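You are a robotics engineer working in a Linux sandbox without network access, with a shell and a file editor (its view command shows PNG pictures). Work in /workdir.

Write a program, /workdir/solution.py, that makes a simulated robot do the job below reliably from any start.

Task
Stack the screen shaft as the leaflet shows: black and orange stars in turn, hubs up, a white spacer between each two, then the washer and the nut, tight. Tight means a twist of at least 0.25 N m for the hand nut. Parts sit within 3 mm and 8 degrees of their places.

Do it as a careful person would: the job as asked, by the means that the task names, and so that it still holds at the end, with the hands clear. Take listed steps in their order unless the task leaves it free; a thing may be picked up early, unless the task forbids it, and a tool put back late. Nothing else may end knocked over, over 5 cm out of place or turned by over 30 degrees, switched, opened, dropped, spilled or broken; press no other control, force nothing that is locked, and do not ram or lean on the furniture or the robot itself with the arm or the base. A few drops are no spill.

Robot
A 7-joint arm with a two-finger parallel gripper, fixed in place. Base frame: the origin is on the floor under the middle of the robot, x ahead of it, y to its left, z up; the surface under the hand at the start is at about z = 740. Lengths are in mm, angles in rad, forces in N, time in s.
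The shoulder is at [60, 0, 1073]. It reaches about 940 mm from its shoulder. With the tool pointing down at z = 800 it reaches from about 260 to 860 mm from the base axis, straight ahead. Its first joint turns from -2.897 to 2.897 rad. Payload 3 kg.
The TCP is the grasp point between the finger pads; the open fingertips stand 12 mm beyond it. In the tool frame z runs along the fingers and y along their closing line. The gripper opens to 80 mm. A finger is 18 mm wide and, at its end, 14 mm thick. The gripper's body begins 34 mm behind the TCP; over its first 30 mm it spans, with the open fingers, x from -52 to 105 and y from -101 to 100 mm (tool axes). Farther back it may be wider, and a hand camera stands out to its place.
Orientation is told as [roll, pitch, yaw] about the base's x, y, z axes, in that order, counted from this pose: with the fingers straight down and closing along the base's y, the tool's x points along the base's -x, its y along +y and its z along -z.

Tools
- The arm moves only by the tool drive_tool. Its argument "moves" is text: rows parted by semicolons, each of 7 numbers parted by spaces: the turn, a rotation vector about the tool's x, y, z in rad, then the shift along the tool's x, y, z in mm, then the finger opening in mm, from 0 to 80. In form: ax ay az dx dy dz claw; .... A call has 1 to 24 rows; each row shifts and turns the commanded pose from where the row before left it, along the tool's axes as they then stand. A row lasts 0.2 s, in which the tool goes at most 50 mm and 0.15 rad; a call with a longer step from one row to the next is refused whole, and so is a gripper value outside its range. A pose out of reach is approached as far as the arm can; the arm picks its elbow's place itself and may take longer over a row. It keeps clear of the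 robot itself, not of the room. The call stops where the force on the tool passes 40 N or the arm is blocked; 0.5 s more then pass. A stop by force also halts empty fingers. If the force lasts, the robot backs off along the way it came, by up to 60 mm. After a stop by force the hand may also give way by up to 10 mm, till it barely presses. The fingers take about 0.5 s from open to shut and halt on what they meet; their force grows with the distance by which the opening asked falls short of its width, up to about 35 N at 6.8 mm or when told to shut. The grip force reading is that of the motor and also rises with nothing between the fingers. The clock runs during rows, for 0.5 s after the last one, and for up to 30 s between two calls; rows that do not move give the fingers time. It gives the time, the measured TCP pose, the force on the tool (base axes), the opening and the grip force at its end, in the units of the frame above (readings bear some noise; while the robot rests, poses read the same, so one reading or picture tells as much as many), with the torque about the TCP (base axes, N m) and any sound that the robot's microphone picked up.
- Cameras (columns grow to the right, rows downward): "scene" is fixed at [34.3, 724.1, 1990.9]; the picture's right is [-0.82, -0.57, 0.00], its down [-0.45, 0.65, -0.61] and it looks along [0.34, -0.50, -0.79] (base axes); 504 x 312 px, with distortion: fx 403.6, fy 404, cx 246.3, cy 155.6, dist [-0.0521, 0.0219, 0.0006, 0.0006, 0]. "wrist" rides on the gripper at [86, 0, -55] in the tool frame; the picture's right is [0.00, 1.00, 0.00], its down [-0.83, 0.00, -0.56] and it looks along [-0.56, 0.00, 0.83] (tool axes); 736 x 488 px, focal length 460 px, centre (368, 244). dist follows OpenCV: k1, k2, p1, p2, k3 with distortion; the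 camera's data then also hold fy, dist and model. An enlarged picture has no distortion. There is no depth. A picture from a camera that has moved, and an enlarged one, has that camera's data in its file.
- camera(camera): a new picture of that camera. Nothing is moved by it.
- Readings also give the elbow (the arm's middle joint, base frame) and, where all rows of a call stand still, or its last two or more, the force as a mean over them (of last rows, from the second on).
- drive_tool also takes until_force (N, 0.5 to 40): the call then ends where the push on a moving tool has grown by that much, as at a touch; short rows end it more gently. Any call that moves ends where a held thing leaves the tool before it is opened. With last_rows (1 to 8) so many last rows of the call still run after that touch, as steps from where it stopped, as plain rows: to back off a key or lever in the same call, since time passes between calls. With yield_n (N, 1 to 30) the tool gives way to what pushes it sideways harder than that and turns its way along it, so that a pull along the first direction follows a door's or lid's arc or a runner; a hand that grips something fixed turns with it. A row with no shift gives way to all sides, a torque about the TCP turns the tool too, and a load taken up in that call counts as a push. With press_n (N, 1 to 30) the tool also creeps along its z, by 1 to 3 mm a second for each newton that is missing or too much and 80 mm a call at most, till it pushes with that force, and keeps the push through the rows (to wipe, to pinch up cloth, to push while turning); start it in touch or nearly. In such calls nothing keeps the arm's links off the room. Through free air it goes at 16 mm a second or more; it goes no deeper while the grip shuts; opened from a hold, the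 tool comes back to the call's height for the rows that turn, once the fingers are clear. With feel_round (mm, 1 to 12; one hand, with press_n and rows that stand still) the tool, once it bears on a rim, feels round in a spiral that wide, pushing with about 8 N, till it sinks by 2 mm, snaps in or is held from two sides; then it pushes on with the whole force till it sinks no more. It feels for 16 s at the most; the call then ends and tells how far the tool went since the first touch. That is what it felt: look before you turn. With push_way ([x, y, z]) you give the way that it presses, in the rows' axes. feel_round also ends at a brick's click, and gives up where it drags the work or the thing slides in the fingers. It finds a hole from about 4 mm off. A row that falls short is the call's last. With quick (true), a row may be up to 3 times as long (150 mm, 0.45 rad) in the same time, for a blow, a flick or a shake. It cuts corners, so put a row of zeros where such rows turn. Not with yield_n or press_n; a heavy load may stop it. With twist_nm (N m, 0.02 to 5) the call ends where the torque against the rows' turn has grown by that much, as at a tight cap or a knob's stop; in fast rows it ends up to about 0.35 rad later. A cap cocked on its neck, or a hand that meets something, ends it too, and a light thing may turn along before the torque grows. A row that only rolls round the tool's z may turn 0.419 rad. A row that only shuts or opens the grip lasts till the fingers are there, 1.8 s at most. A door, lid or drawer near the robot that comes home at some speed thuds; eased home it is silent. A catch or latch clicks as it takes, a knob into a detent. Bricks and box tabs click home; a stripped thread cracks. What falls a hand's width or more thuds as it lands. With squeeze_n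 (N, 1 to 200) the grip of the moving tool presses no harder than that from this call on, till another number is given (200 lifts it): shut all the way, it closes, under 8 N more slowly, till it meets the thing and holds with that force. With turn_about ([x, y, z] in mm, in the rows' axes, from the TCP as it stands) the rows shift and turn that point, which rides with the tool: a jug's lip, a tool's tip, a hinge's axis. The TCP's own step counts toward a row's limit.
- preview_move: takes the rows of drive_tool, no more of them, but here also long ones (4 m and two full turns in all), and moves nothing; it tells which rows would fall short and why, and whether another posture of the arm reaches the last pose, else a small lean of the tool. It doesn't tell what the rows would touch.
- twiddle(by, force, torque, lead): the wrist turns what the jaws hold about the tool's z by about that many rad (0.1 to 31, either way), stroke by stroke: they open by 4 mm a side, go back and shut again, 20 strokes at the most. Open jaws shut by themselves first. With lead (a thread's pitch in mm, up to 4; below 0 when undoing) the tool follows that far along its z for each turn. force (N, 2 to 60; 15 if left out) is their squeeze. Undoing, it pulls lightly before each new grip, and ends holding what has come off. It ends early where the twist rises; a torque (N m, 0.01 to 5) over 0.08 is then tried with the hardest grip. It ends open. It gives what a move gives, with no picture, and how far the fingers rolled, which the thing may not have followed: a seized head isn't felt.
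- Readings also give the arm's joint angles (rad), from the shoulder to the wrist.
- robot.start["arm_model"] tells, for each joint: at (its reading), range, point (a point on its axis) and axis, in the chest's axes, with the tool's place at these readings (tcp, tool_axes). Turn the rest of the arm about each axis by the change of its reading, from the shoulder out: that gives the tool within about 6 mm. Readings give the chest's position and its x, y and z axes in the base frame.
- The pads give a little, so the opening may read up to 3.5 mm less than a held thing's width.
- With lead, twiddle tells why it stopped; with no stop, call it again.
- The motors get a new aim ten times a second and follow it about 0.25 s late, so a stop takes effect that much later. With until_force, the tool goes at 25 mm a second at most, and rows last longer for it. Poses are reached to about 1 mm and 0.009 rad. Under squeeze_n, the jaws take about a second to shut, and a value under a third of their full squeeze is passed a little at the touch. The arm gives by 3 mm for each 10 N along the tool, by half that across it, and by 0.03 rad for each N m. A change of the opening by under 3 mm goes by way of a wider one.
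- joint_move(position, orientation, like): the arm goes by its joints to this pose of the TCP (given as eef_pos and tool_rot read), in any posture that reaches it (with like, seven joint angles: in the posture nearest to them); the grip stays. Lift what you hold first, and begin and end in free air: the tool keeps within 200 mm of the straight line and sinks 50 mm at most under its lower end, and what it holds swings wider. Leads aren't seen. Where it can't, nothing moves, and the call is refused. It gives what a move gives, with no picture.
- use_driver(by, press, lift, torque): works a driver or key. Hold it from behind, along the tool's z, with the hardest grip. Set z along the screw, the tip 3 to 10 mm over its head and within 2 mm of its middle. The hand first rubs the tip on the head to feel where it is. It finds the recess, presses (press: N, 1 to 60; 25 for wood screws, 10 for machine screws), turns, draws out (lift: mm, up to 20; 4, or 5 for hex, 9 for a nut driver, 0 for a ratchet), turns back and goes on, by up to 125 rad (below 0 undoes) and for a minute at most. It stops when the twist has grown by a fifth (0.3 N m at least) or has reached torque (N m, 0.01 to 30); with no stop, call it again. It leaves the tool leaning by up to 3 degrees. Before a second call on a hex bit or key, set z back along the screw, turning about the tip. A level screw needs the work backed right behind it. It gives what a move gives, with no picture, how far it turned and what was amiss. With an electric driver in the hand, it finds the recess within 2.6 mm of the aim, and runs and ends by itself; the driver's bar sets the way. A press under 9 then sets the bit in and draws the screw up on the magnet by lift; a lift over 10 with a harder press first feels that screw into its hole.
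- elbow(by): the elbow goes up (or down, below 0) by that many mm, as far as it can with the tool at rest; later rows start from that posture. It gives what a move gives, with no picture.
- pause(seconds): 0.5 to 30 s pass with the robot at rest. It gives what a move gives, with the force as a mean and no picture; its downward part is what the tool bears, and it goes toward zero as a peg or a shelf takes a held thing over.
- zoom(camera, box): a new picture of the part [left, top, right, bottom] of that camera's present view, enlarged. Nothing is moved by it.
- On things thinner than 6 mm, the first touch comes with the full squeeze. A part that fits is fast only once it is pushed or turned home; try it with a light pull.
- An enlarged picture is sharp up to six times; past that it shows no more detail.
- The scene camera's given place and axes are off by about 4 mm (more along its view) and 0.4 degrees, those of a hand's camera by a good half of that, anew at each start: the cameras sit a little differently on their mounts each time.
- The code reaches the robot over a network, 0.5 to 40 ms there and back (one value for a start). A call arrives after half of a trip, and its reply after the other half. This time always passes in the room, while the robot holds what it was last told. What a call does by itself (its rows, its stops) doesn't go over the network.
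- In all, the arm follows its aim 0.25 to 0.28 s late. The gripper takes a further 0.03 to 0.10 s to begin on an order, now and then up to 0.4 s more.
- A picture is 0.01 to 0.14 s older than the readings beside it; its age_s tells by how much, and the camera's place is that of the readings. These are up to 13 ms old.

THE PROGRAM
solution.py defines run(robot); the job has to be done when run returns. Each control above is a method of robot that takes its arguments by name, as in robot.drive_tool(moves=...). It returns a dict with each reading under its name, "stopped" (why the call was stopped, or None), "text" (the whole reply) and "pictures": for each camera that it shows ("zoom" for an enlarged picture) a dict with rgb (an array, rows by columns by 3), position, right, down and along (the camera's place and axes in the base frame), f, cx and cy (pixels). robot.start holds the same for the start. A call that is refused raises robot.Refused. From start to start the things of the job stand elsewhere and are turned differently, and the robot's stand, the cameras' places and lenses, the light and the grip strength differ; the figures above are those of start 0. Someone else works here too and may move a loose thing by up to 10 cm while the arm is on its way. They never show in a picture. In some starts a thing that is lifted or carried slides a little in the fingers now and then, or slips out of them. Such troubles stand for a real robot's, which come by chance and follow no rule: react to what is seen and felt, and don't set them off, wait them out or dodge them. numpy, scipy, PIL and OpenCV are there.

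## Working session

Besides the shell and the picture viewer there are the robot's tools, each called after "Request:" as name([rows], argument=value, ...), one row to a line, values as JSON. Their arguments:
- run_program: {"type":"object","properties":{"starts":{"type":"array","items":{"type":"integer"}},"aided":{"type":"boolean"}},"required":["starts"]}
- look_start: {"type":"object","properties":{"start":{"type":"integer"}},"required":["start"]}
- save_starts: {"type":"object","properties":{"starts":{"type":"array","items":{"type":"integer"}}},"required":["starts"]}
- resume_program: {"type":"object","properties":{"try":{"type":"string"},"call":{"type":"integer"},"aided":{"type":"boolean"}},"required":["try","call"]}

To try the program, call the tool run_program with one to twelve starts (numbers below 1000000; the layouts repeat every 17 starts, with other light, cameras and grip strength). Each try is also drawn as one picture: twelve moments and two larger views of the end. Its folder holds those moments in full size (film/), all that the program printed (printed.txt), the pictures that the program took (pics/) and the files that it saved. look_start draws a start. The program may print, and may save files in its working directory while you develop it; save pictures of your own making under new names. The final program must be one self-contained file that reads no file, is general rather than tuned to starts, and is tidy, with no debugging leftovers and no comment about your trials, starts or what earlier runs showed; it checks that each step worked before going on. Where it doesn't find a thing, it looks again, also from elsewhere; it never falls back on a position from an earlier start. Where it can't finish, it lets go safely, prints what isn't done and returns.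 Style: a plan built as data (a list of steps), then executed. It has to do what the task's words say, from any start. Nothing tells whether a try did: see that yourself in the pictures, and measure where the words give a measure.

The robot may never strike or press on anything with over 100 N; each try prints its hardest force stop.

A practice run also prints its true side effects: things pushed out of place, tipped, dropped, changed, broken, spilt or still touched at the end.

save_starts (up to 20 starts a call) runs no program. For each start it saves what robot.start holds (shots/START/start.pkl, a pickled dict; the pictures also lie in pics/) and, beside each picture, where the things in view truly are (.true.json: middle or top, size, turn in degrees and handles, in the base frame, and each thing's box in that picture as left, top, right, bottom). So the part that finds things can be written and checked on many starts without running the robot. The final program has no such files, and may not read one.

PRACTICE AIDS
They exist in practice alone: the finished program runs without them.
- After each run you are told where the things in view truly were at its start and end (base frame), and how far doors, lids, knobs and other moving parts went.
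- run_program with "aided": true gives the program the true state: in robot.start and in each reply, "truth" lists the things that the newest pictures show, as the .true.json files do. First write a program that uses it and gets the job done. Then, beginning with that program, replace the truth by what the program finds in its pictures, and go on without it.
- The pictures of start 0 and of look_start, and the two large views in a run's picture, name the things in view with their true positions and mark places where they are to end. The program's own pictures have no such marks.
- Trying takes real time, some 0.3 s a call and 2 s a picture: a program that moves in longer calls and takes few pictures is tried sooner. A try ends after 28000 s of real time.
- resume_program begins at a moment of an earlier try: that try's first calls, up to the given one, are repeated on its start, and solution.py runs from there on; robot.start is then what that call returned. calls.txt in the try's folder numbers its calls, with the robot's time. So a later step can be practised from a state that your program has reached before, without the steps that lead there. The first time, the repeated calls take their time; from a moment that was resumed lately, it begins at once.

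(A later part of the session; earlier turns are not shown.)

```bash
cd /workdir; cat src/head.py src/base.py src/shapes.py src/kin.py src/arm.py
```

```text
from copy import copy
from dataclasses import dataclass
from functools import cached_property

import cv2
import numpy as np
from scipy.spatial.transform import Rotation

WORKSPACE = (200.0, 1100.0, -800.0, 800.0)  # where parts are looked for: x from, to, y from, to
SURE = 0.62                                 # the share of a part's edges that has to be seen
TABLE = 740.0                               # the table's height, until it is measured
CRUISE = 350.0                              # over the table: the tool clears everything here
FINGERTIP, FINGER_WIDTH = 12.0, 18.0
OPEN = 80.0
LEAST_ROOM = 0.25
GRIP_LEANS = ((0, 0), (-0.13, 0), (0.15, 0), (0.3, 0), (0.45, 0), (0.6, 0), (0.72, 3), (0.85, 4), (0.8, 8))
GAP, PALM = 18.0, 34.0
LIFT, HOVER = 50.0, 25.0
CARRY_HEIGHTS = (LIFT, 140.0, 280.0)
LEAN_RANGE = (-0.5, 0.8)
TIP_GAP = 2.5
TUMBLED = 0.4
# ---------------------------------------------------------------- poses

DOWN = np.diag([-1.0, 1.0, -1.0])  # the tool's axes at roll = pitch = yaw = 0
UP = np.array([0.0, 0.0, 1.0])


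def unit(v):
    return v / np.linalg.norm(v, axis=-1, keepdims=True)


def apart(a, b):
    """The distance between points as seen from above."""
    return np.linalg.norm(a[..., :2] - b[..., :2], axis=-1)


def wrap(angle, period=2 * np.pi):
    return (angle + period / 2) % period - period / 2


def rotation(vector):
    return Rotation.from_rotvec(vector).as_matrix()


def frame(turn, place):
    """4 x 4 poses from rotations and places."""
    turn, place = np.asarray(turn, float), np.asarray(place, float)
    out = np.zeros(np.broadcast_shapes(turn.shape[:-2], place.shape[:-1]) + (4, 4))
    out[..., :3, :3], out[..., :3, 3], out[..., 3, 3] = turn, place, 1
    return out


def upright(x, y, z, yaw=0.0):
    x, y, z, yaw = np.broadcast_arrays(x, y, z, yaw)
    return frame(rotation(yaw[..., None] * UP), np.stack([x, y, z], -1))


def tool_pose(place, yaw=0.0, lean=0.0):
    """The tool pointing down, leaning about its closing line (above 0: camera side up)."""
    angles = np.stack(np.broadcast_arrays(lean, yaw), -1)
    return frame(Rotation.from_euler("yz", angles).as_matrix() @ DOWN, place)


def shifted(pose, by):
    out = pose.copy()
    out[..., :3, 3] += by
    return out


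def apply(pose, points):
    return points @ np.swapaxes(pose[..., :3, :3], -1, -2) + pose[..., None, :3, 3]


def yaw_of(pose):
    """The heading of a pose's y axis, counted from the base's y."""
    return np.arctan2(-pose[..., 0, 1], pose[..., 1, 1])


def lean_of(pose):
    """How far a tool leans about its level closing line."""
    return np.arcsin(pose[..., 2, 0])


def tilt_of(pose):
    """The angle between a pose's z axis and the upright."""
    return np.arccos(np.clip(pose[..., 2, 2], -1, 1))


def yaw_towards(way):
    return np.arctan2(way[..., 1], way[..., 0])


def pose_error(pose, goal):
    """The shift (m) and the turn (rad) from poses to goals, in base axes."""
    turn = goal[..., :3, :3] @ np.swapaxes(pose[..., :3, :3], -1, -2)
    shift = (goal[..., :3, 3] - pose[..., :3, 3]) / 1000
    return np.concatenate([shift, Rotation.from_matrix(turn).as_rotvec()], -1)


def between(a, b, share):
    """The pose that share of the way from a to b."""
    error = pose_error(a, b) * share
    return frame(rotation(error[..., 3:]) @ a[..., :3, :3], a[..., :3, 3] + 1000 * error[..., :3])
# ---------------------------------------------------------------- the things

def polar(radius, angle):
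    return np.stack([radius * np.cos(angle), radius * np.sin(angle)], -1)


def circle(diameter, count=48):
    return polar(diameter / 2, np.arange(count) * 2 * np.pi / count)


def rectangle(depth, width):
    return np.array([(1, 1), (-1, 1), (-1, -1), (1, -1)]) * (depth / 2, width / 2)


def star_outline(phase):
    """Eight bent arms; the phase (degrees) sets them against the square hole."""
    radius, angle = np.array([(31.1, -13.4), (44.5, -0.5), (56.6, 12.0), (65.9, 25.6), (66.4, 27.3),
                              (65.3, 29.0), (63.2, 29.6), (61.5, 28.9), (50.9, 18.8), (40.0, 13.9),
                              (31.1, 14.6), (31.1, 22.7)]).T
    return np.vstack([polar(radius, np.radians(angle + phase + 45 * k)) for k in range(8)])


def nut_outline():
    angle = np.arange(72) * np.pi / 36
    return polar(20.7 + 2.1 * np.cos(6 * angle), angle)


class Shape:
    """Upright prisms (outline, bottom, top), a hole through them, and points on their edges."""

    CELL = 0.5

    def __init__(self, prisms, hole=None, gap=2.5, posts=(), foot=None):
        self.height = max(top for _, _, top in prisms)
        self.radius = max(np.linalg.norm(outline, axis=1).max() for outline, _, _ in prisms)
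        rims = [(outline, top, 1.0) for outline, _, top in prisms] + [(*prisms[0][:2], 0.3)]
        if hole is not None:
            rims += [(hole, self.height, 1.5), (hole, 0, 0.4)]
        if foot is not None:
            rims += [(foot, 0, 0.3)]
        edges = [self._along(outline, z, gap) for outline, z, _ in rims]
        weights = [np.full(e.shape[1], rim[2]) for e, rim in zip(edges, rims)]
        for outline, bottom, top in posts:
            points = np.array([(x, y, z) for x, y in outline for z in np.arange(bottom, top, 2 * gap)])
            edges.append(np.stack([points, np.tile(UP, (len(points), 1))]))
            weights.append(np.ones(len(points)))
        self.points, self.tangents = np.concatenate(edges, 1)
        self.weights = np.concatenate(weights)
        self.faces = np.outer(np.where(self.weights >= 1, 1, -1), UP)
        self.flanks = np.cross(self.tangents, UP) * np.isin(self.weights, (0.3, 1.0))[:, None]
        self.middle = int(self.radius / self.CELL) + 4
        self.relief = np.zeros((2 * self.middle + 1,) * 2, np.float32)
        for outline, _, top in prisms + ([] if hole is None else [(hole, 0, 0)]):
            corners = np.round((outline / self.CELL + self.middle) * 16).astype(np.int32)
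            cv2.fillPoly(self.relief, [corners], float(top), shift=4)
        self.relief = cv2.erode(self.relief, np.ones((3, 3)))

    @staticmethod
    def _along(outline, z, gap):
        steps = np.roll(outline, -1, 0) - outline
        lengths = np.linalg.norm(steps, axis=1)
        ends = np.cumsum(lengths)
        count = max(24, int(ends[-1] / gap) // 4 * 4)
        at = (np.arange(count) + 0.5) * ends[-1] / count
        k = np.searchsorted(ends, at)
        tangents = unit(steps[k])
        points = outline[k] + tangents * (at - ends[k] + lengths[k])[:, None]
        return np.stack([np.c_[points, np.full(count, z)], np.c_[tangents, np.zeros(count)]])

    def exposed(self, eye):
        """Which edge points the thing itself does not hide from an eye (in its own frame)."""
        rays = eye - self.points
        rays /= np.abs(rays[:, 2:])
        rise = np.arange(1.0, self.height + 1, 1.5)
        path = self.points[:, None] + rays[:, None] * rise[:, None]
        cells = np.clip(np.round(path[..., :2] / self.CELL + self.middle), 0, 2 * self.middle)
        cells = cells.astype(int)
        inside = (path[..., 2] > 0) & (path[..., 2] < self.relief[cells[..., 1], cells[..., 0]])
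        return ~inside.any(1)


@dataclass(frozen=True, eq=False)
class Kind:
    """A sort of part, as it lies on the table."""
    name: str
    shape: Shape
    colour: str       # its class in a picture
    face: tuple       # height, inner and outer radius of a ring that shows this colour
    period: float     # the turn after which it looks the same
    width: float      # between the pads
    shoulder: float   # the fingertips have to stay above this height


def star(name, phase):
    shape = Shape([(star_outline(phase), 0, 13), (circle(45.7), 13, 24)], rectangle(23.7, 23.7))
    return Kind(name + " star", shape, name, (16, 19, 28), np.pi / 2, 46, 13)


STARS = BLACK, ORANGE = star("black", 0.0), star("orange", -22.5)
SPACER = Kind("spacer", Shape([(circle(44), 0, 16)], rectangle(23.7, 23.7), 2), "white",
              (16, 15, 20), np.pi / 2, 44, 0)
WASHER = Kind("washer", Shape([(circle(50.3), 0, 10)], circle(13.2), 2), "grey",
              (10, 9, 22), 0.0, 50, 0)
NUT = Kind("nut", Shape([(nut_outline(), 5.5, 20)], circle(13.3), 1.5, foot=circle(24)), "blue",
           (20, 9, 17), np.pi / 3, 40, 0)
KINDS = (BLACK, ORANGE, SPACER, WASHER, NUT)

COLLAR, SQUARE_TOP, STUD_TOP = 34.0, 217.0, 243.5  # heights on the shaft, over the table
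SQUARE = (rectangle(22, 22), COLLAR, SQUARE_TOP - 3.5)
STAND = Shape([(rectangle(99.5, 149.5), 0, 8), (circle(57), 8, COLLAR), SQUARE,
               (circle(10.4), SQUARE_TOP, STUD_TOP)], posts=[SQUARE])
LEAFLET_WIDTH, LEAFLET_DEPTH = 418.0, 198.0
LEAFLET_FOOT, LEAFLET_TOP = np.array([0.0, 8.0]), np.array([148.0, 267.0])  # (behind, above)
LEAFLET_CORNERS = np.array([(x, side * LEAFLET_WIDTH / 2, z) for side in (-1, 1)
                            for x, z in (LEAFLET_FOOT, LEAFLET_TOP, (LEAFLET_DEPTH, 0))])
PLATE = np.array([50.0, 75.0, 12.0])  # half depth, half width and height, with its screws
# ---------------------------------------------------------------- the arm's shape

def row_of_balls(a, b, radius, gap=22.0):
    """Balls (x, y, z, r) that cover a rounded rod from a to b."""
    a, b = np.array(a, float), np.array(b, float)
    count = int(np.linalg.norm(b - a) / gap) + 2
    return np.c_[np.linspace(a, b, count), np.full(count, radius)]


def hand_balls():
    """The gripper's body and the hand camera, in the tool frame."""
    rods = [((x, -86, z), (x, 86, z), 19) for x in (-14, 14) for z in (-51, -78, -105)]
    rods += [((-36, -30, -56), (-36, 30, -56), 18), ((30, 0, -85), (90, 0, -75), 14),
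             ((92, -6, -64), (92, 6, -64), 26), ((0, 0, -115), (0, 0, -150), 50),
             ((0, -50, -128), (0, -62, -128), 30)]
    return np.vstack([row_of_balls(*rod) for rod in rods])


def finger_balls(opening):
    """The two fingers, in the tool frame."""
    rods = [((x, side * (opening / 2 + 7), 5), (x, side * (opening / 2 + 16), -30), 7)
            for x in (-3, 3) for side in (-1, 1)]
    return np.vstack([row_of_balls(*rod, gap=12) for rod in rods])


ELBOW_STEP = np.array([-0.2, 0, 0.35, 0, -0.1, 0, 0])


class Chain:
    """Kinematics of the arm for many postures at once, and balls that cover its links."""

    def __init__(self, start):
        model = start["arm_model"]
        chest, axes = np.array(start["chest position"]), np.array(start["chest axes"]).T
        self.at = np.array(model["at"])
        self.low, self.high = np.array(model["range"]).T
        self.points = np.array(model["point"]) @ axes.T + chest
        self.axes = unit(np.array(model["axis"]) @ axes.T)
        self.tool = frame(axes @ np.array(model["tool_axes"]).T, axes @ model["tcp"] + chest)
        self.shoulder = self.points[1]
        self.balls = self._cover_links()

    def _cover_links(self):
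        elbow, wrist, head = self.points[3], self.points[5], self.points[6]
        bend, fore, side, down = self.axes[3:]
        hand = hand_balls()
        hand[:, :3] = apply(self.tool, hand[:, :3])
        rods = {
            2: [(self.shoulder, elbow, 75)],
            3: [(elbow - 60 * bend, elbow + 60 * bend, 66), (elbow, wrist - 290 * fore, 66)],
            4: [(wrist - 290 * fore, wrist - 200 * fore, 60), (wrist - 200 * fore, wrist, 52),
                (wrist - 200 * fore + 25 * side, wrist + 78 * side, 52),
                (wrist, wrist + 78 * side, 54)],
            5: [(wrist, head - 107 * down, 54), (head - 145 * down, head - 60 * down, 49)],
        }
        balls = {k: np.vstack([row_of_balls(*rod, gap=30) for rod in v]) for k, v in rods.items()}
        balls[6] = hand
        return balls

    def links(self, q):
        """How each link has moved from the model's posture: postures x 7 x 4 x 4."""
        out = np.zeros((len(q), 7, 4, 4))
        moved = np.eye(4)
        for j in range(7):
            turn = rotation(np.outer(q[:, j] - self.at[j], self.axes[j]))
            moved = out[:, j] = moved @ frame(turn, self.points[j] - turn @ self.points[j])
        return out

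    def follow(self, q, goal, steps=4):
        """Joints that reach the goal poses with the least motion, and whether they do."""
        for _ in range(steps):
            links = self.links(q)
            tool = links[:, 6] @ self.tool
            axes = np.einsum("njab,jb->nja", links[..., :3, :3], self.axes)
            points = np.einsum("njab,jb->nja", links[..., :3, :3], self.points) + links[..., :3, 3]
            jac = np.concatenate([np.cross(axes, tool[:, None, :3, 3] - points) / 1000, axes], 2)
            normal = np.einsum("nja,njb->nab", jac, jac) + 2e-5 * np.eye(6)
            step = (jac @ np.linalg.solve(normal, pose_error(tool, goal)[..., None]))[..., 0]
            step /= np.maximum(1, np.abs(step).max(1, keepdims=True) / 0.35)
            q = q + step
        error = pose_error(self.links(q)[:, 6] @ self.tool, goal)
        return q, (np.abs(error[:, :3]).max(1) < 0.001) & (np.abs(error[:, 3:]).max(1) < 0.01)

    def postures(self, goal, swings):
        """Joints that reach goal poses: the goal's number, the elbow's swing and the joints."""
        q = np.tile(self.at, (len(goal), 1))
        q[:, 0] = np.arctan2(goal[:, 1, 3], goal[:, 0, 3] - self.shoulder[0])
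        q[:, 1], q[:, 2], q[:, 4] = 0.4, 0, 0
        twist = yaw_of(goal) - yaw_of(self.links(q)[:, 6] @ self.tool)
        middle = (self.low[6] + self.high[6]) / 2
        q[:, 6] = middle + wrap(q[:, 6] + twist * np.sign(self.axes[6, 2]) - middle)
        q, fits = self.follow(q, goal, 14)
        number, q = np.flatnonzero(fits), q[fits]
        found = [(number, np.zeros(len(q)), q)]
        for side in (-1, 1):
            swung = q
            for k in range(1, swings + 1):
                swung, fits = self.follow(swung + side * ELBOW_STEP, goal[number], 4)
                found.append((number[fits], np.full(fits.sum(), k), swung[fits]))
        return [np.concatenate(column) for column in zip(*found)]

    def slack(self, q):
        """The distance of each posture from the nearest joint stop."""
        return np.minimum(q - self.low, self.high - q).min(1)

    def cover(self, q):
        """Centres (postures x balls x 3) and radii of the balls."""
        links = self.links(q)
        centres = [apply(links[:, k], b[:, :3]) for k, b in self.balls.items()]
        return np.concatenate(centres, 1), np.concatenate([b[:, 3] for b in self.balls.values()])
# ---------------------------------------------------------------- moving

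class Trouble(Exception):
    """A step cannot be finished."""


class Arm:
    """The robot's controls, in terms of poses."""

    def __init__(self, robot):
        self.robot, self.chain = robot, Chain(robot.start)
        self.claw, self.lens = OPEN, Lens()
        self.picture_size = np.array(robot.start["pictures"]["wrist"]["rgb"].shape[1::-1])
        self.note(robot.start, settled=True)

    def note(self, reply, settled=False):
        """Take in a reply. Returns whether its call ran to the end."""
        turn = Rotation.from_euler("xyz", reply["tool_rot"]).as_matrix() @ DOWN
        self.pose, self.joints = frame(turn, reply["eef_pos"]), np.array(reply["joint angles"])
        self.reply, self.opening = reply, reply["grip_width"]
        ended = not reply["stopped"] and "out of reach" not in reply["text"]
        if settled or not ended:
            self.aim = self.pose
        self.log()  #DBG
        return ended

    def log(self):  #DBG
        r=self.reply; x=[l for l in r['text'].split('\n') if not l.startswith(('time','eef_pos','tool_rot','wrist_force','ft_torque','grip_','joint','elbow','chest','mean force','stops so','stopped','fingers rolled','strokes'))]  #DBG
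        if VERBOSE or x or (r['stopped'] and 'as was asked' not in r['stopped']): print('   t',r['time'],r['eef_pos'],'err',(pose_error(self.aim,self.pose)*1000).round(1).tolist(),'F',r['wrist_force'],'T',r['ft_torque'],'w',r['grip_width'],r['stopped'],x)  #DBG

    def drive(self, rows, **options):
        text = "; ".join(" ".join(f"{v:.5f}" for v in (*row, self.claw)) for row in rows)
        return self.note(self.robot.drive_tool(moves=text, **options))

    def glide(self, goal, step=45.0, rest=2, **options):
        """Go straight to a pose. Returns whether nothing stopped the tool."""
        start, error = self.aim, pose_error(self.aim, goal)
        count = int(max(1000 * np.linalg.norm(error[:3]) / step, np.linalg.norm(error[3:]) / 0.14)) + 1
        poses = between(start, goal, np.linspace(0, 1, count + 1)[:, None])
        steps = np.linalg.inv(poses[:-1]) @ poses[1:]
        rows = np.c_[Rotation.from_matrix(steps[:, :3, :3]).as_rotvec(), steps[:, :3, 3]]
        rows = np.vstack([rows, np.zeros((rest, 6))])
        self.aim = goal
        if all(self.drive(rows[k:k + 24], **options) for k in range(0, len(rows), 24)):
            return True
        if "lies on the row's line" in self.reply["text"]:
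            self.aim = between(start, goal, pose_error(start, self.pose) @ error / (error @ error))
        return False

    def rise_to(self, z):
        return self.aim[2, 3] > z - 1 or self.glide(shifted(self.aim, (z - self.aim[2, 3]) * UP))

    def swing_to(self, pose, joints):
        """Go by the joints to a pose in free air."""
        angles = Rotation.from_matrix(pose[:3, :3] @ DOWN).as_euler("xyz")
        try:
            reply = self.robot.joint_move(position=pose[:3, 3].tolist(), orientation=angles.tolist(),
                                          like=joints.tolist())
        except self.robot.Refused as refusal:
            print('   refused', refusal)  #DBG
            return False
        self.aim = pose
        return self.note(reply)

    def jaws(self, opening):
        self.claw = min(opening, OPEN)
        self.drive(np.zeros((1, 6)))

    def press(self, **options):
        """Press downwards for a moment, giving way."""
        self.drive(np.zeros((6, 6)), push_way=(-UP @ self.aim[:3, :3]).round(3).tolist(), **options)
        self.aim = self.pose

    def twiddle(self, angle):
        """Screw on what the fingers hold. Returns whether the twist rose."""
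        self.note(self.robot.twiddle(by=angle, force=15, torque=TIGHTEN, lead=PITCH), settled=True)
        self.claw = self.opening
        return "twist" in (self.reply["stopped"] or "")

    def twist(self, torque):
        """Grip and turn clockwise in small steps till a torque is felt. Returns the last one felt."""
        self.jaws(0)
        for _ in range(16):
            self.drive([(0, 0, 0.007, 0, 0, 0)] + [(0,) * 6] * 2)
            print('   twist',self.reply['ft_torque'][2],end='')  #DBG
            if self.reply["ft_torque"][2] > torque:
                break
        self.aim = self.pose
        return self.reply["ft_torque"][2]

    def holds(self, kind):
        return self.claw == 0 and kind.width - 5 < self.opening < kind.width + 8

    def look(self):
        picture = self.robot.camera(camera="wrist")["pictures"]["wrist"]
        self.lens.note(self.pose, picture)
        return View(picture, self.lens, self.opening)

    def look_closer(self, pixel):
        """An enlarged picture of what the hand camera shows round a pixel."""
        half = self.picture_size // 6
        pixel = np.clip(pixel, half, self.picture_size - half)
        box = np.r_[pixel - half, pixel + half].astype(int).tolist()
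        return View(self.robot.zoom(camera="wrist", box=box)["pictures"]["zoom"], self.lens, self.opening)
```

```bash
cd /workdir; cat src/scene.py; cat runs/032_start20/log.txt
```

```text
# ---------------------------------------------------------------- the room, and ways through it

@dataclass(eq=False)
class Part:
    kind: Kind
    pose: np.ndarray
    support: float = 1.0  # how well a picture bore it out
    flat: bool = True     # whether it lies flat on the table, the right way up
    handy: bool = False   # whether it can be gripped upright, however high the stack grows

    @property
    def place(self):
        """Its middle."""
        return self.pose[:3, 3] + self.pose[:3, 2] * self.kind.shape.height / 2

    @property
    def heights(self):
        return apply(self.pose, self.kind.shape.points)[:, 2]


class Scene:
    """What is known of the table and the things on it."""

    def __init__(self):
        self.stand = upright(0.0, 0.0, TABLE)
        self.leaflet = None
        self.loose = []
        self.stack = []

    @property
    def table(self):
        return self.stand[2, 3]

    @property
    def level(self):
        """The height over the table at which the next part is to rest."""
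        return COLLAR + sum(kind.shape.height for kind in self.stack)

    @property
    def girth(self):
        return BLACK.shape.radius if self.stack else 42.0

    def on_shaft(self, height, turn=0.0):
        return self.stand @ upright(0, 0, height, turn)

    def from_post(self, points, place, radius, height):
        beside = apart(points, place) - radius
        return np.hypot(np.maximum(beside, 0), np.maximum(points[..., 2] - self.table - height, 0))

    def from_plate(self, points):
        return np.linalg.norm(np.maximum(np.abs(apply(np.linalg.inv(self.stand), points)) - PLATE, 0), axis=-1)

    def from_leaflet(self, points):
        if self.leaflet is None:
            return np.full(points.shape[:-1], np.inf)
        local = apply(np.linalg.inv(self.leaflet), points)
        slopes = (LEAFLET_TOP - LEAFLET_FOOT, LEAFLET_TOP - (LEAFLET_DEPTH, 0))
        normals = unit(np.array([(-slopes[0][1], slopes[0][0]), (0, 1), (slopes[1][1], -slopes[1][0])]))
        outside = ((local[..., ::2] - LEAFLET_TOP) @ normals.T).max(-1)
        return np.hypot(np.maximum(outside, 0), np.maximum(np.abs(local[..., 1]) - LEAFLET_WIDTH / 2, 0))

    def is_open(self, place):
        """Whether a place lies clear of the stand's pedestal and of the leaflet."""
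        return apart(place, self.stand[:3, 3]) > 45 and self.from_leaflet(place[None])[0] > 8

    def note(self, view):
        """Add the flat-lying parts that a picture shows, if they are not known yet."""
        for kind in KINDS:
            for place in filter(self.is_open, spots_like(view, kind, self.table, view.free)):
                near = [part for part in self.loose if apart(part.place, place) < 30]
                if all(part.support < 0.75 for part in near):
                    pose, support = fit_lying(view, kind, upright(*place[:2], self.table))
                    if support > max([SURE] + [part.support for part in near]):
                        self.loose = [part for part in self.loose if part not in near]
                        self.loose.append(Part(kind, pose, support))

    def unexplained(self, view):
        """The mask of what a picture shows that is neither the table nor a known thing."""
        stack = np.c_[circle(2 * self.girth), np.full(48, self.level)]
        solids = [(apply(self.stand, np.vstack([STAND.points, stack])), 1)]
        solids += [(apply(part.pose, part.kind.shape.points),
                    view.colours[part.kind.colour] if part.kind in STARS else 1) for part in self.loose]
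        if self.leaflet is not None:
            solids.append((apply(self.leaflet, LEAFLET_CORNERS), 1))
        mask = view.free - view.colours["table"]
        for points, colour in solids:
            hull = cv2.convexHull(np.clip(view.project(points), -9999, 9999).astype(np.int32))
            inside = cv2.fillConvexPoly(np.zeros_like(mask), hull, 1.0)
            mask *= 1 - colour * cv2.polylines(inside, [hull], True, 1.0, 8)
        return cv2.morphologyEx(mask, cv2.MORPH_OPEN, np.ones((3, 3)))

    def suspects(self, view, kinds):
        """Places at which a picture may show an unknown part of one of some kinds."""
        mask = self.unexplained(view)
        places = [place for kind in kinds for place in spots_like(view, kind, self.table, mask)]
        return places + (small_blobs(view, self.table, mask) if set(kinds) - set(STARS) else [])

    def identify(self, views, place, kinds):
        """Add the part, however it lies, that pictures of a place from several sides show."""
        masks, found = [self.unexplained(view) for view in views], []
        for kind in kinds:
            middle = blob_middle(views, masks, place, kind.shape.radius)
            pose, support = fit_lying(views[0], kind, upright(*middle[:2], self.table))
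            e=edge_support(views[1:], kind.shape, pose[None], 0.7)[0]; print('   identify',kind.name,middle.round(),'flat %.2f %.2f'%(support,e))  #DBG
            if support > SURE and edge_support(views[1:], kind.shape, pose[None], 0.7)[0] > TUMBLED:
                self.loose.append(Part(kind, pose, support))
                return
            found.append(Part(kind, *fit_tumbled(views, kind, middle), flat=False))
        part = max(found, key=lambda part: part.support)
        if part.kind is not NUT and tilt_of(part.pose) > np.pi / 2:  # it is the same either way up
            part.pose = part.pose @ frame(rotation([np.pi, 0, 0]), part.kind.shape.height * UP)
        print('   stray',part.kind.name,part.place.round(1),'tilt %.2f support %.2f'%(tilt_of(part.pose),part.support))  #DBG
        if part.support > TUMBLED:
            self.loose.append(part)

    def room(self, centres, radii, parts=()):
        """How clear sets of balls stand of the fixed things, or of parts: 1 is ample, 0 a touch."""
        axis = self.stand[:3, 3]
        gaps = [(self.from_post(centres, part.place, part.kind.shape.radius, part.heights.max() - self.table), 8)
                for part in parts]
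        gaps = gaps or [(self.from_leaflet(centres), 30), (self.from_plate(centres), 8),
                        (self.from_post(centres, axis, 6, STUD_TOP), 25),
                        (self.from_post(centres, axis, 15, SQUARE_TOP), 30),
                        (self.from_post(centres, axis, self.girth, self.level), 15)]
        return np.min([((gap - radii) / ample).min(-1) for gap, ample in gaps], 0)


@dataclass
class Route:
    """Tool poses to pass in straight lines, the arm's joints at both ends, and a cost."""
    poses: np.ndarray
    first_joints: np.ndarray
    last_joints: np.ndarray
    cost: float
    dbg: str = ''  #DBG


class Planner:
    """Finds routes for handling a part on which the whole arm keeps clear of the other things."""

    def __init__(self, chain, scene, part):
        self.chain, self.scene, self.part = chain, scene, part
        self.others = [other for other in scene.loose if other is not part and (
            part.flat or apart(other.place, part.place) > other.kind.shape.radius + part.kind.shape.radius)]

    def room(self, q, poses, extra):
        """How clear the arm stands, with some more balls in the tool frame."""
        centres, radii = self.chain.cover(q)
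        heights = centres[..., 2] - radii - self.scene.table
        rooms = [heights.min(1) / 6]
        for limit, parts in ((LEAFLET_TOP[1] + 40, ()), (50, self.others)):
            low = heights.min(0) < limit
            rooms.append(self.scene.room(np.concatenate([centres[:, low], apply(poses, extra[:, :3])], 1),
                                         np.r_[radii[low], extra[:, 3]], parts))
        return np.min(rooms, 0)

    @staticmethod
    def risk(room, slack):
        risk = 6 * np.maximum(0, 1 - room) + 4 * np.maximum(0, 0.35 - slack)
        return np.where((room > LEAST_ROOM) & (slack > 0.06), risk, np.inf)

    def trace(self, q, ways, extra):
        """Follow chains of poses from postures. Returns the last joints and the risks on the way."""
        room, slack = np.full(len(q), np.inf), np.full(len(q), np.inf)
        for start, end in zip(ways.swapaxes(0, 1), ways.swapaxes(0, 1)[1:]):
            count = int(np.abs(pose_error(start, end) * (30, 30, 30, 5, 5, 5)).max()) + 1
            for share in np.arange(1, count + 1) / count:
                poses = between(start, end, share)
                q, fits = self.chain.follow(q, poses, 3)
                room = np.minimum(room, self.room(q, poses, extra))
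                slack = np.minimum(slack, np.where(fits, self.chain.slack(q), 0))
        self.dbg=room,slack  #DBG
        return q, self.risk(room, slack)

    def grip(self, leans, swings):
        """The best way straight down from the cruising height to a grip; None if there is none."""
        goals, costs = grips(self.part, leans)
        number, swing, q = self.chain.postures(goals, swings)
        if not len(q):
            return None
        fingers, ends = finger_balls(self.part.kind.width + GAP), goals[number]
        turned = np.abs(q[:, 6] - (self.chain.low[6] + self.chain.high[6]) / 2)
        costs = costs[number] + 0.12 * swing + 0.05 * turned
        at_end = self.risk(self.room(q, ends, fingers), self.chain.slack(q))
        order, best = np.argsort(costs + at_end), None
        for few in (order[:30], order[30:400]):
            if not len(few) or (costs + at_end)[few[0]] >= (best.cost - 0.1 if best else np.inf):
                break
            tops = shifted(ends[few], np.outer(self.scene.table + CRUISE - ends[few, 2, 3], UP))
            ways = np.stack([ends[few], tops], 1)
            at_top, risks = self.trace(q[few], ways, fingers)
            totals = costs[few] + np.maximum(risks, at_end[few])
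            k = totals.argmin()
            if totals[k] < (best.cost if best else np.inf):
                best = Route(ways[k, ::-1], at_top[k], q[few[k]], totals[k])
                best.dbg='room %.2f slack %.2f swing %d cost %.2f yaw %.2f lean %.2f q %s'%(self.dbg[0][k],self.dbg[1][k],swing[few][k],totals[k],yaw_of(ways[k,0]),np.arcsin(ways[k,0,2,0]),q[few[k]].round(2))  #DBG
        return best

    def plain_grip(self):
        """A good way to a grip with which the part can go on the shaft, or None."""
        for leans in [GRIP_LEANS[:1]] + [GRIP_LEANS[1:5]] * (self.part.kind not in (WASHER, NUT)):
            route = self.grip(leans, 3)
            if route and route.cost < 1.5:
                return route
        return None

    def any_grip(self):
        return self.grip(GRIP_LEANS, 8)

    def length_over_parts(self, ways):
        """For chains of a load's poses, how long a stretch of each passes over other parts."""
        starts, steps = ways[:, :-1, None, :3, 3], np.diff(ways[:, :, None, :3, 3], axis=1)
        points = starts + steps * np.linspace(0, 1, 30)[:, None]
        over = np.zeros(points.shape[:-1], bool)
        for other in self.others:
            over |= apart(points, other.place) < other.kind.shape.radius + self.part.kind.shape.radius
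        return (over * apart(steps, 0 * steps)).mean(2).sum(1)

    def carry(self, grip, ways, costs):
        """The best of some chains of poses for the part, once it is gripped; None if none will do."""
        kind, start = self.part.kind, grip.poses[-1]
        grasp = np.linalg.inv(start) @ self.part.pose
        costs = np.array(costs) + 0.008 * self.length_over_parts(np.array(ways))
        ways = np.array(ways) @ np.linalg.inv(grasp)
        load = np.c_[apply(grasp, np.c_[circle(2 * kind.shape.radius - 16, 16), np.full(16, 8)]), np.full(16, 8)]
        lifted = self.chain.follow(np.tile(grip.last_joints, (len(ways), 1)), shifted(start, LIFT * UP))[0]
        q, risks = self.trace(lifted, np.insert(ways, 0, shifted(start, LIFT * UP), 1),
                              np.vstack([finger_balls(kind.width), load]))
        lengths = np.linalg.norm(np.diff(ways[:, :, :3, 3], axis=1), axis=2).sum(1)
        totals = costs + risks + 0.002 * lengths + 0.15 * np.abs(q[:, 6] - lifted[:, 6])
        k = totals.argmin()
        dbg='over %.0f of %.0f carry room %.2f slack %.2f cost %.2f '%(self.length_over_parts(ways[k:k+1]@grasp)[0],lengths[k],self.dbg[0][k],self.dbg[1][k],totals[k])+str(ways[k,:,:3,3].round().tolist())  #DBG
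        return Route(ways[k], lifted[k], q[k], totals[k], dbg) if np.isfinite(totals[k]) else None

    def to_table(self, grip, spots):
        """The best way, as low as may be, to one of some spots, where the part is to lie flat."""
        part, start, shoulder = self.part, grip.poses[-1], self.chain.shoulder
        grasp = np.linalg.inv(start) @ part.pose
        level = lean_of(start) - np.arcsin(part.pose[:2, 2] @ polar(1, yaw_of(start)))
        leans = [level] if tilt_of(part.pose) < 0.45 else np.linspace(*LEAN_RANGE, 6)
        ways, costs = [], []
        for spot in spots[::len(leans) // 2 or 1]:
            turn = yaw_towards(spot - shoulder) - yaw_towards(part.place - shoulder)
            for lean in leans:
                turned = Part(part.kind, tool_pose((0, 0, 0), yaw_of(start) + turn, lean) @ grasp)
                lowest = min(turned.heights.min(), 0.5 - tip_depth(lean))
                end = shifted(turned.pose, spot - (*turned.place[:2], lowest))
                for height in CARRY_HEIGHTS:
                    ways.append([shifted(part.pose, height * UP)] + [shifted(end, h * UP) for h in (height, LIFT, 0)])
                    costs.append(0.008 * height + 0.002 * apart(spot, self.scene.stand[:3, 3]) + askew(tilt_of(end)))
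        return self.carry(grip, ways, costs) if ways else None

    def to_shaft(self, grip):
        """The best way low over the table, up beside the shaft and over its end."""
        pose, kind, scene = self.part.pose, self.part.kind, self.scene
        ways, costs = [], []
        for over in scene.on_shaft(STUD_TOP + HOVER, np.arange(0, 2 * np.pi, kind.period or np.pi / 3)):
            for aside in circle(2 * (scene.girth + 140), 8):
                beside = shifted(over, np.r_[aside, 0])
                for height in CARRY_HEIGHTS:
                    foot = shifted(beside, (height - STUD_TOP - HOVER) * UP)
                    ways.append([shifted(pose, height * UP), foot, beside, over])
                    costs.append(0.008 * height)
        return self.carry(grip, ways, costs)


def tip_depth(lean):
    """How far the fingertips reach under the TCP."""
    return FINGERTIP * np.cos(lean) + FINGER_WIDTH / 2 * np.abs(np.sin(lean))


def askew(tilt):
    """The cost of letting a part go at a tilt: from 1 rad it may not fall flat, from 1.9 it falls on its top."""
    return np.interp(tilt, (0, 0.8, 1.1, 1.8, 2.0), (0, 1, 8, 9, 18))


def grips(part, leans):
    """Tool poses that hold a part across its width, and a cost for each."""
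    kind, axis = part.kind, part.pose[:3, 2]
    turn, lean, short = np.array([(t, *way) for t in np.arange(36) * np.pi / 18 for way in leans]).T
    yaw = turn + (yaw_of(part.pose) if abs(axis[2]) > 0.998 else yaw_towards(axis))
    floor = part.pose[2, 3] + kind.shoulder + 9 * np.sin(tilt_of(part.pose)) if kind.shoulder else part.heights.min()
    height = np.maximum(part.place[2], floor + TIP_GAP + tip_depth(lean))
    places = np.c_[part.place[:2] + short[:, None] * polar(1, yaw), height]
    costs = 1.5 * np.abs(lean) + 0.4 * (lean != 0) + 0.05 * short
    if kind is NUT:  # the pads are to lie against two lobes each
        costs += 2.0 * (np.abs(wrap(turn, kind.period)) > 0.01)
    if not part.flat:  # the grip has to leave the hand room to turn the part level
        tilt = np.arctan2(polar(1, yaw) @ axis[:2], axis[2])
        costs += askew(np.abs(wrap((tilt - lean)[:, None] + np.linspace(*LEAN_RANGE, 6))).min(1))
    slope = np.abs(polar(1, yaw + np.pi / 2) @ axis[:2])  # of the part, along the closing line
    return tool_pose(places, yaw, lean)[slope < 0.2], (costs + 10 * slope)[slope < 0.2]
   calib n 49 mad 0.09 max 1.1 [-0.5  0.4  0.9  0.4]
stand [640.78 -50.42 738.83] 1.0 lens [ 0.7  0.6 -5. ] bl 0.83 bl 0.83 or 0.89 or 0.92 sp 0.95 sp 0.92 nu 0.93 bl 0.79 sp 0.92 sp 0.95 wa 0.72
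  bring out washer [813.  32.] room 1.42 slack 0.69 swing 0 cost 0.53 yaw -0.00 lean 0.00 [603. 180.]
   look washer [ 1.3 -0. ] 0.57 57.9
   pick washer dz -0.9 False 49.4 [0.5, 0.2, 0.8] 62.3
   held washer [ 1.7 -0.1 -2.2] [ 0.  0. -0.] 0.83 49.4
  bring out nut [804. 361.] room 4.49 slack 0.54 swing 0 cost 0.95 yaw -2.93 lean 0.30 [695. 331.]
   pick nut dz -0.1 False 39.3 [-0.2, 0.2, -0.2] 93.6
  bring out spacer [ 808. -199.] room 1.11 slack 0.42 swing 5 cost 1.36 yaw 0.29 lean -0.13 [ 695. -331.]
   look spacer [1.1 0.4] 0.59 117.5
   pick spacer dz 0.9 False 43.2 [-0.4, 0.3, 0.0] 122.0
  bring out spacer [770. -83.] room 0.71 slack 0.70 swing 0 cost 3.39 yaw -1.73 lean 0.60 [ 454. -167.]
   pick spacer dz 0.2 False 42.4 [-0.8, 0.8, 0.1] 146.3
  bring out spacer [ 866. -344.] room 1.10 slack 0.19 swing 3 cost 3.59 yaw 3.09 lean 0.60 [ 443. -547.]
   look spacer [-1.6  1.7] 0.0 169.1
   refused it found no way there; nothing moved
   refused it found no way there; nothing moved
   refused it found no way there; nothing moved
   refused it found no way there; nothing moved
   identify spacer [175.  14. 782.] flat 0.00 0.01
   stray spacer [173.4  15.6 785.6] tilt 1.18 support 0.43
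TROUBLE gather the arm cannot get at the spacer 216.5
real su 125
```

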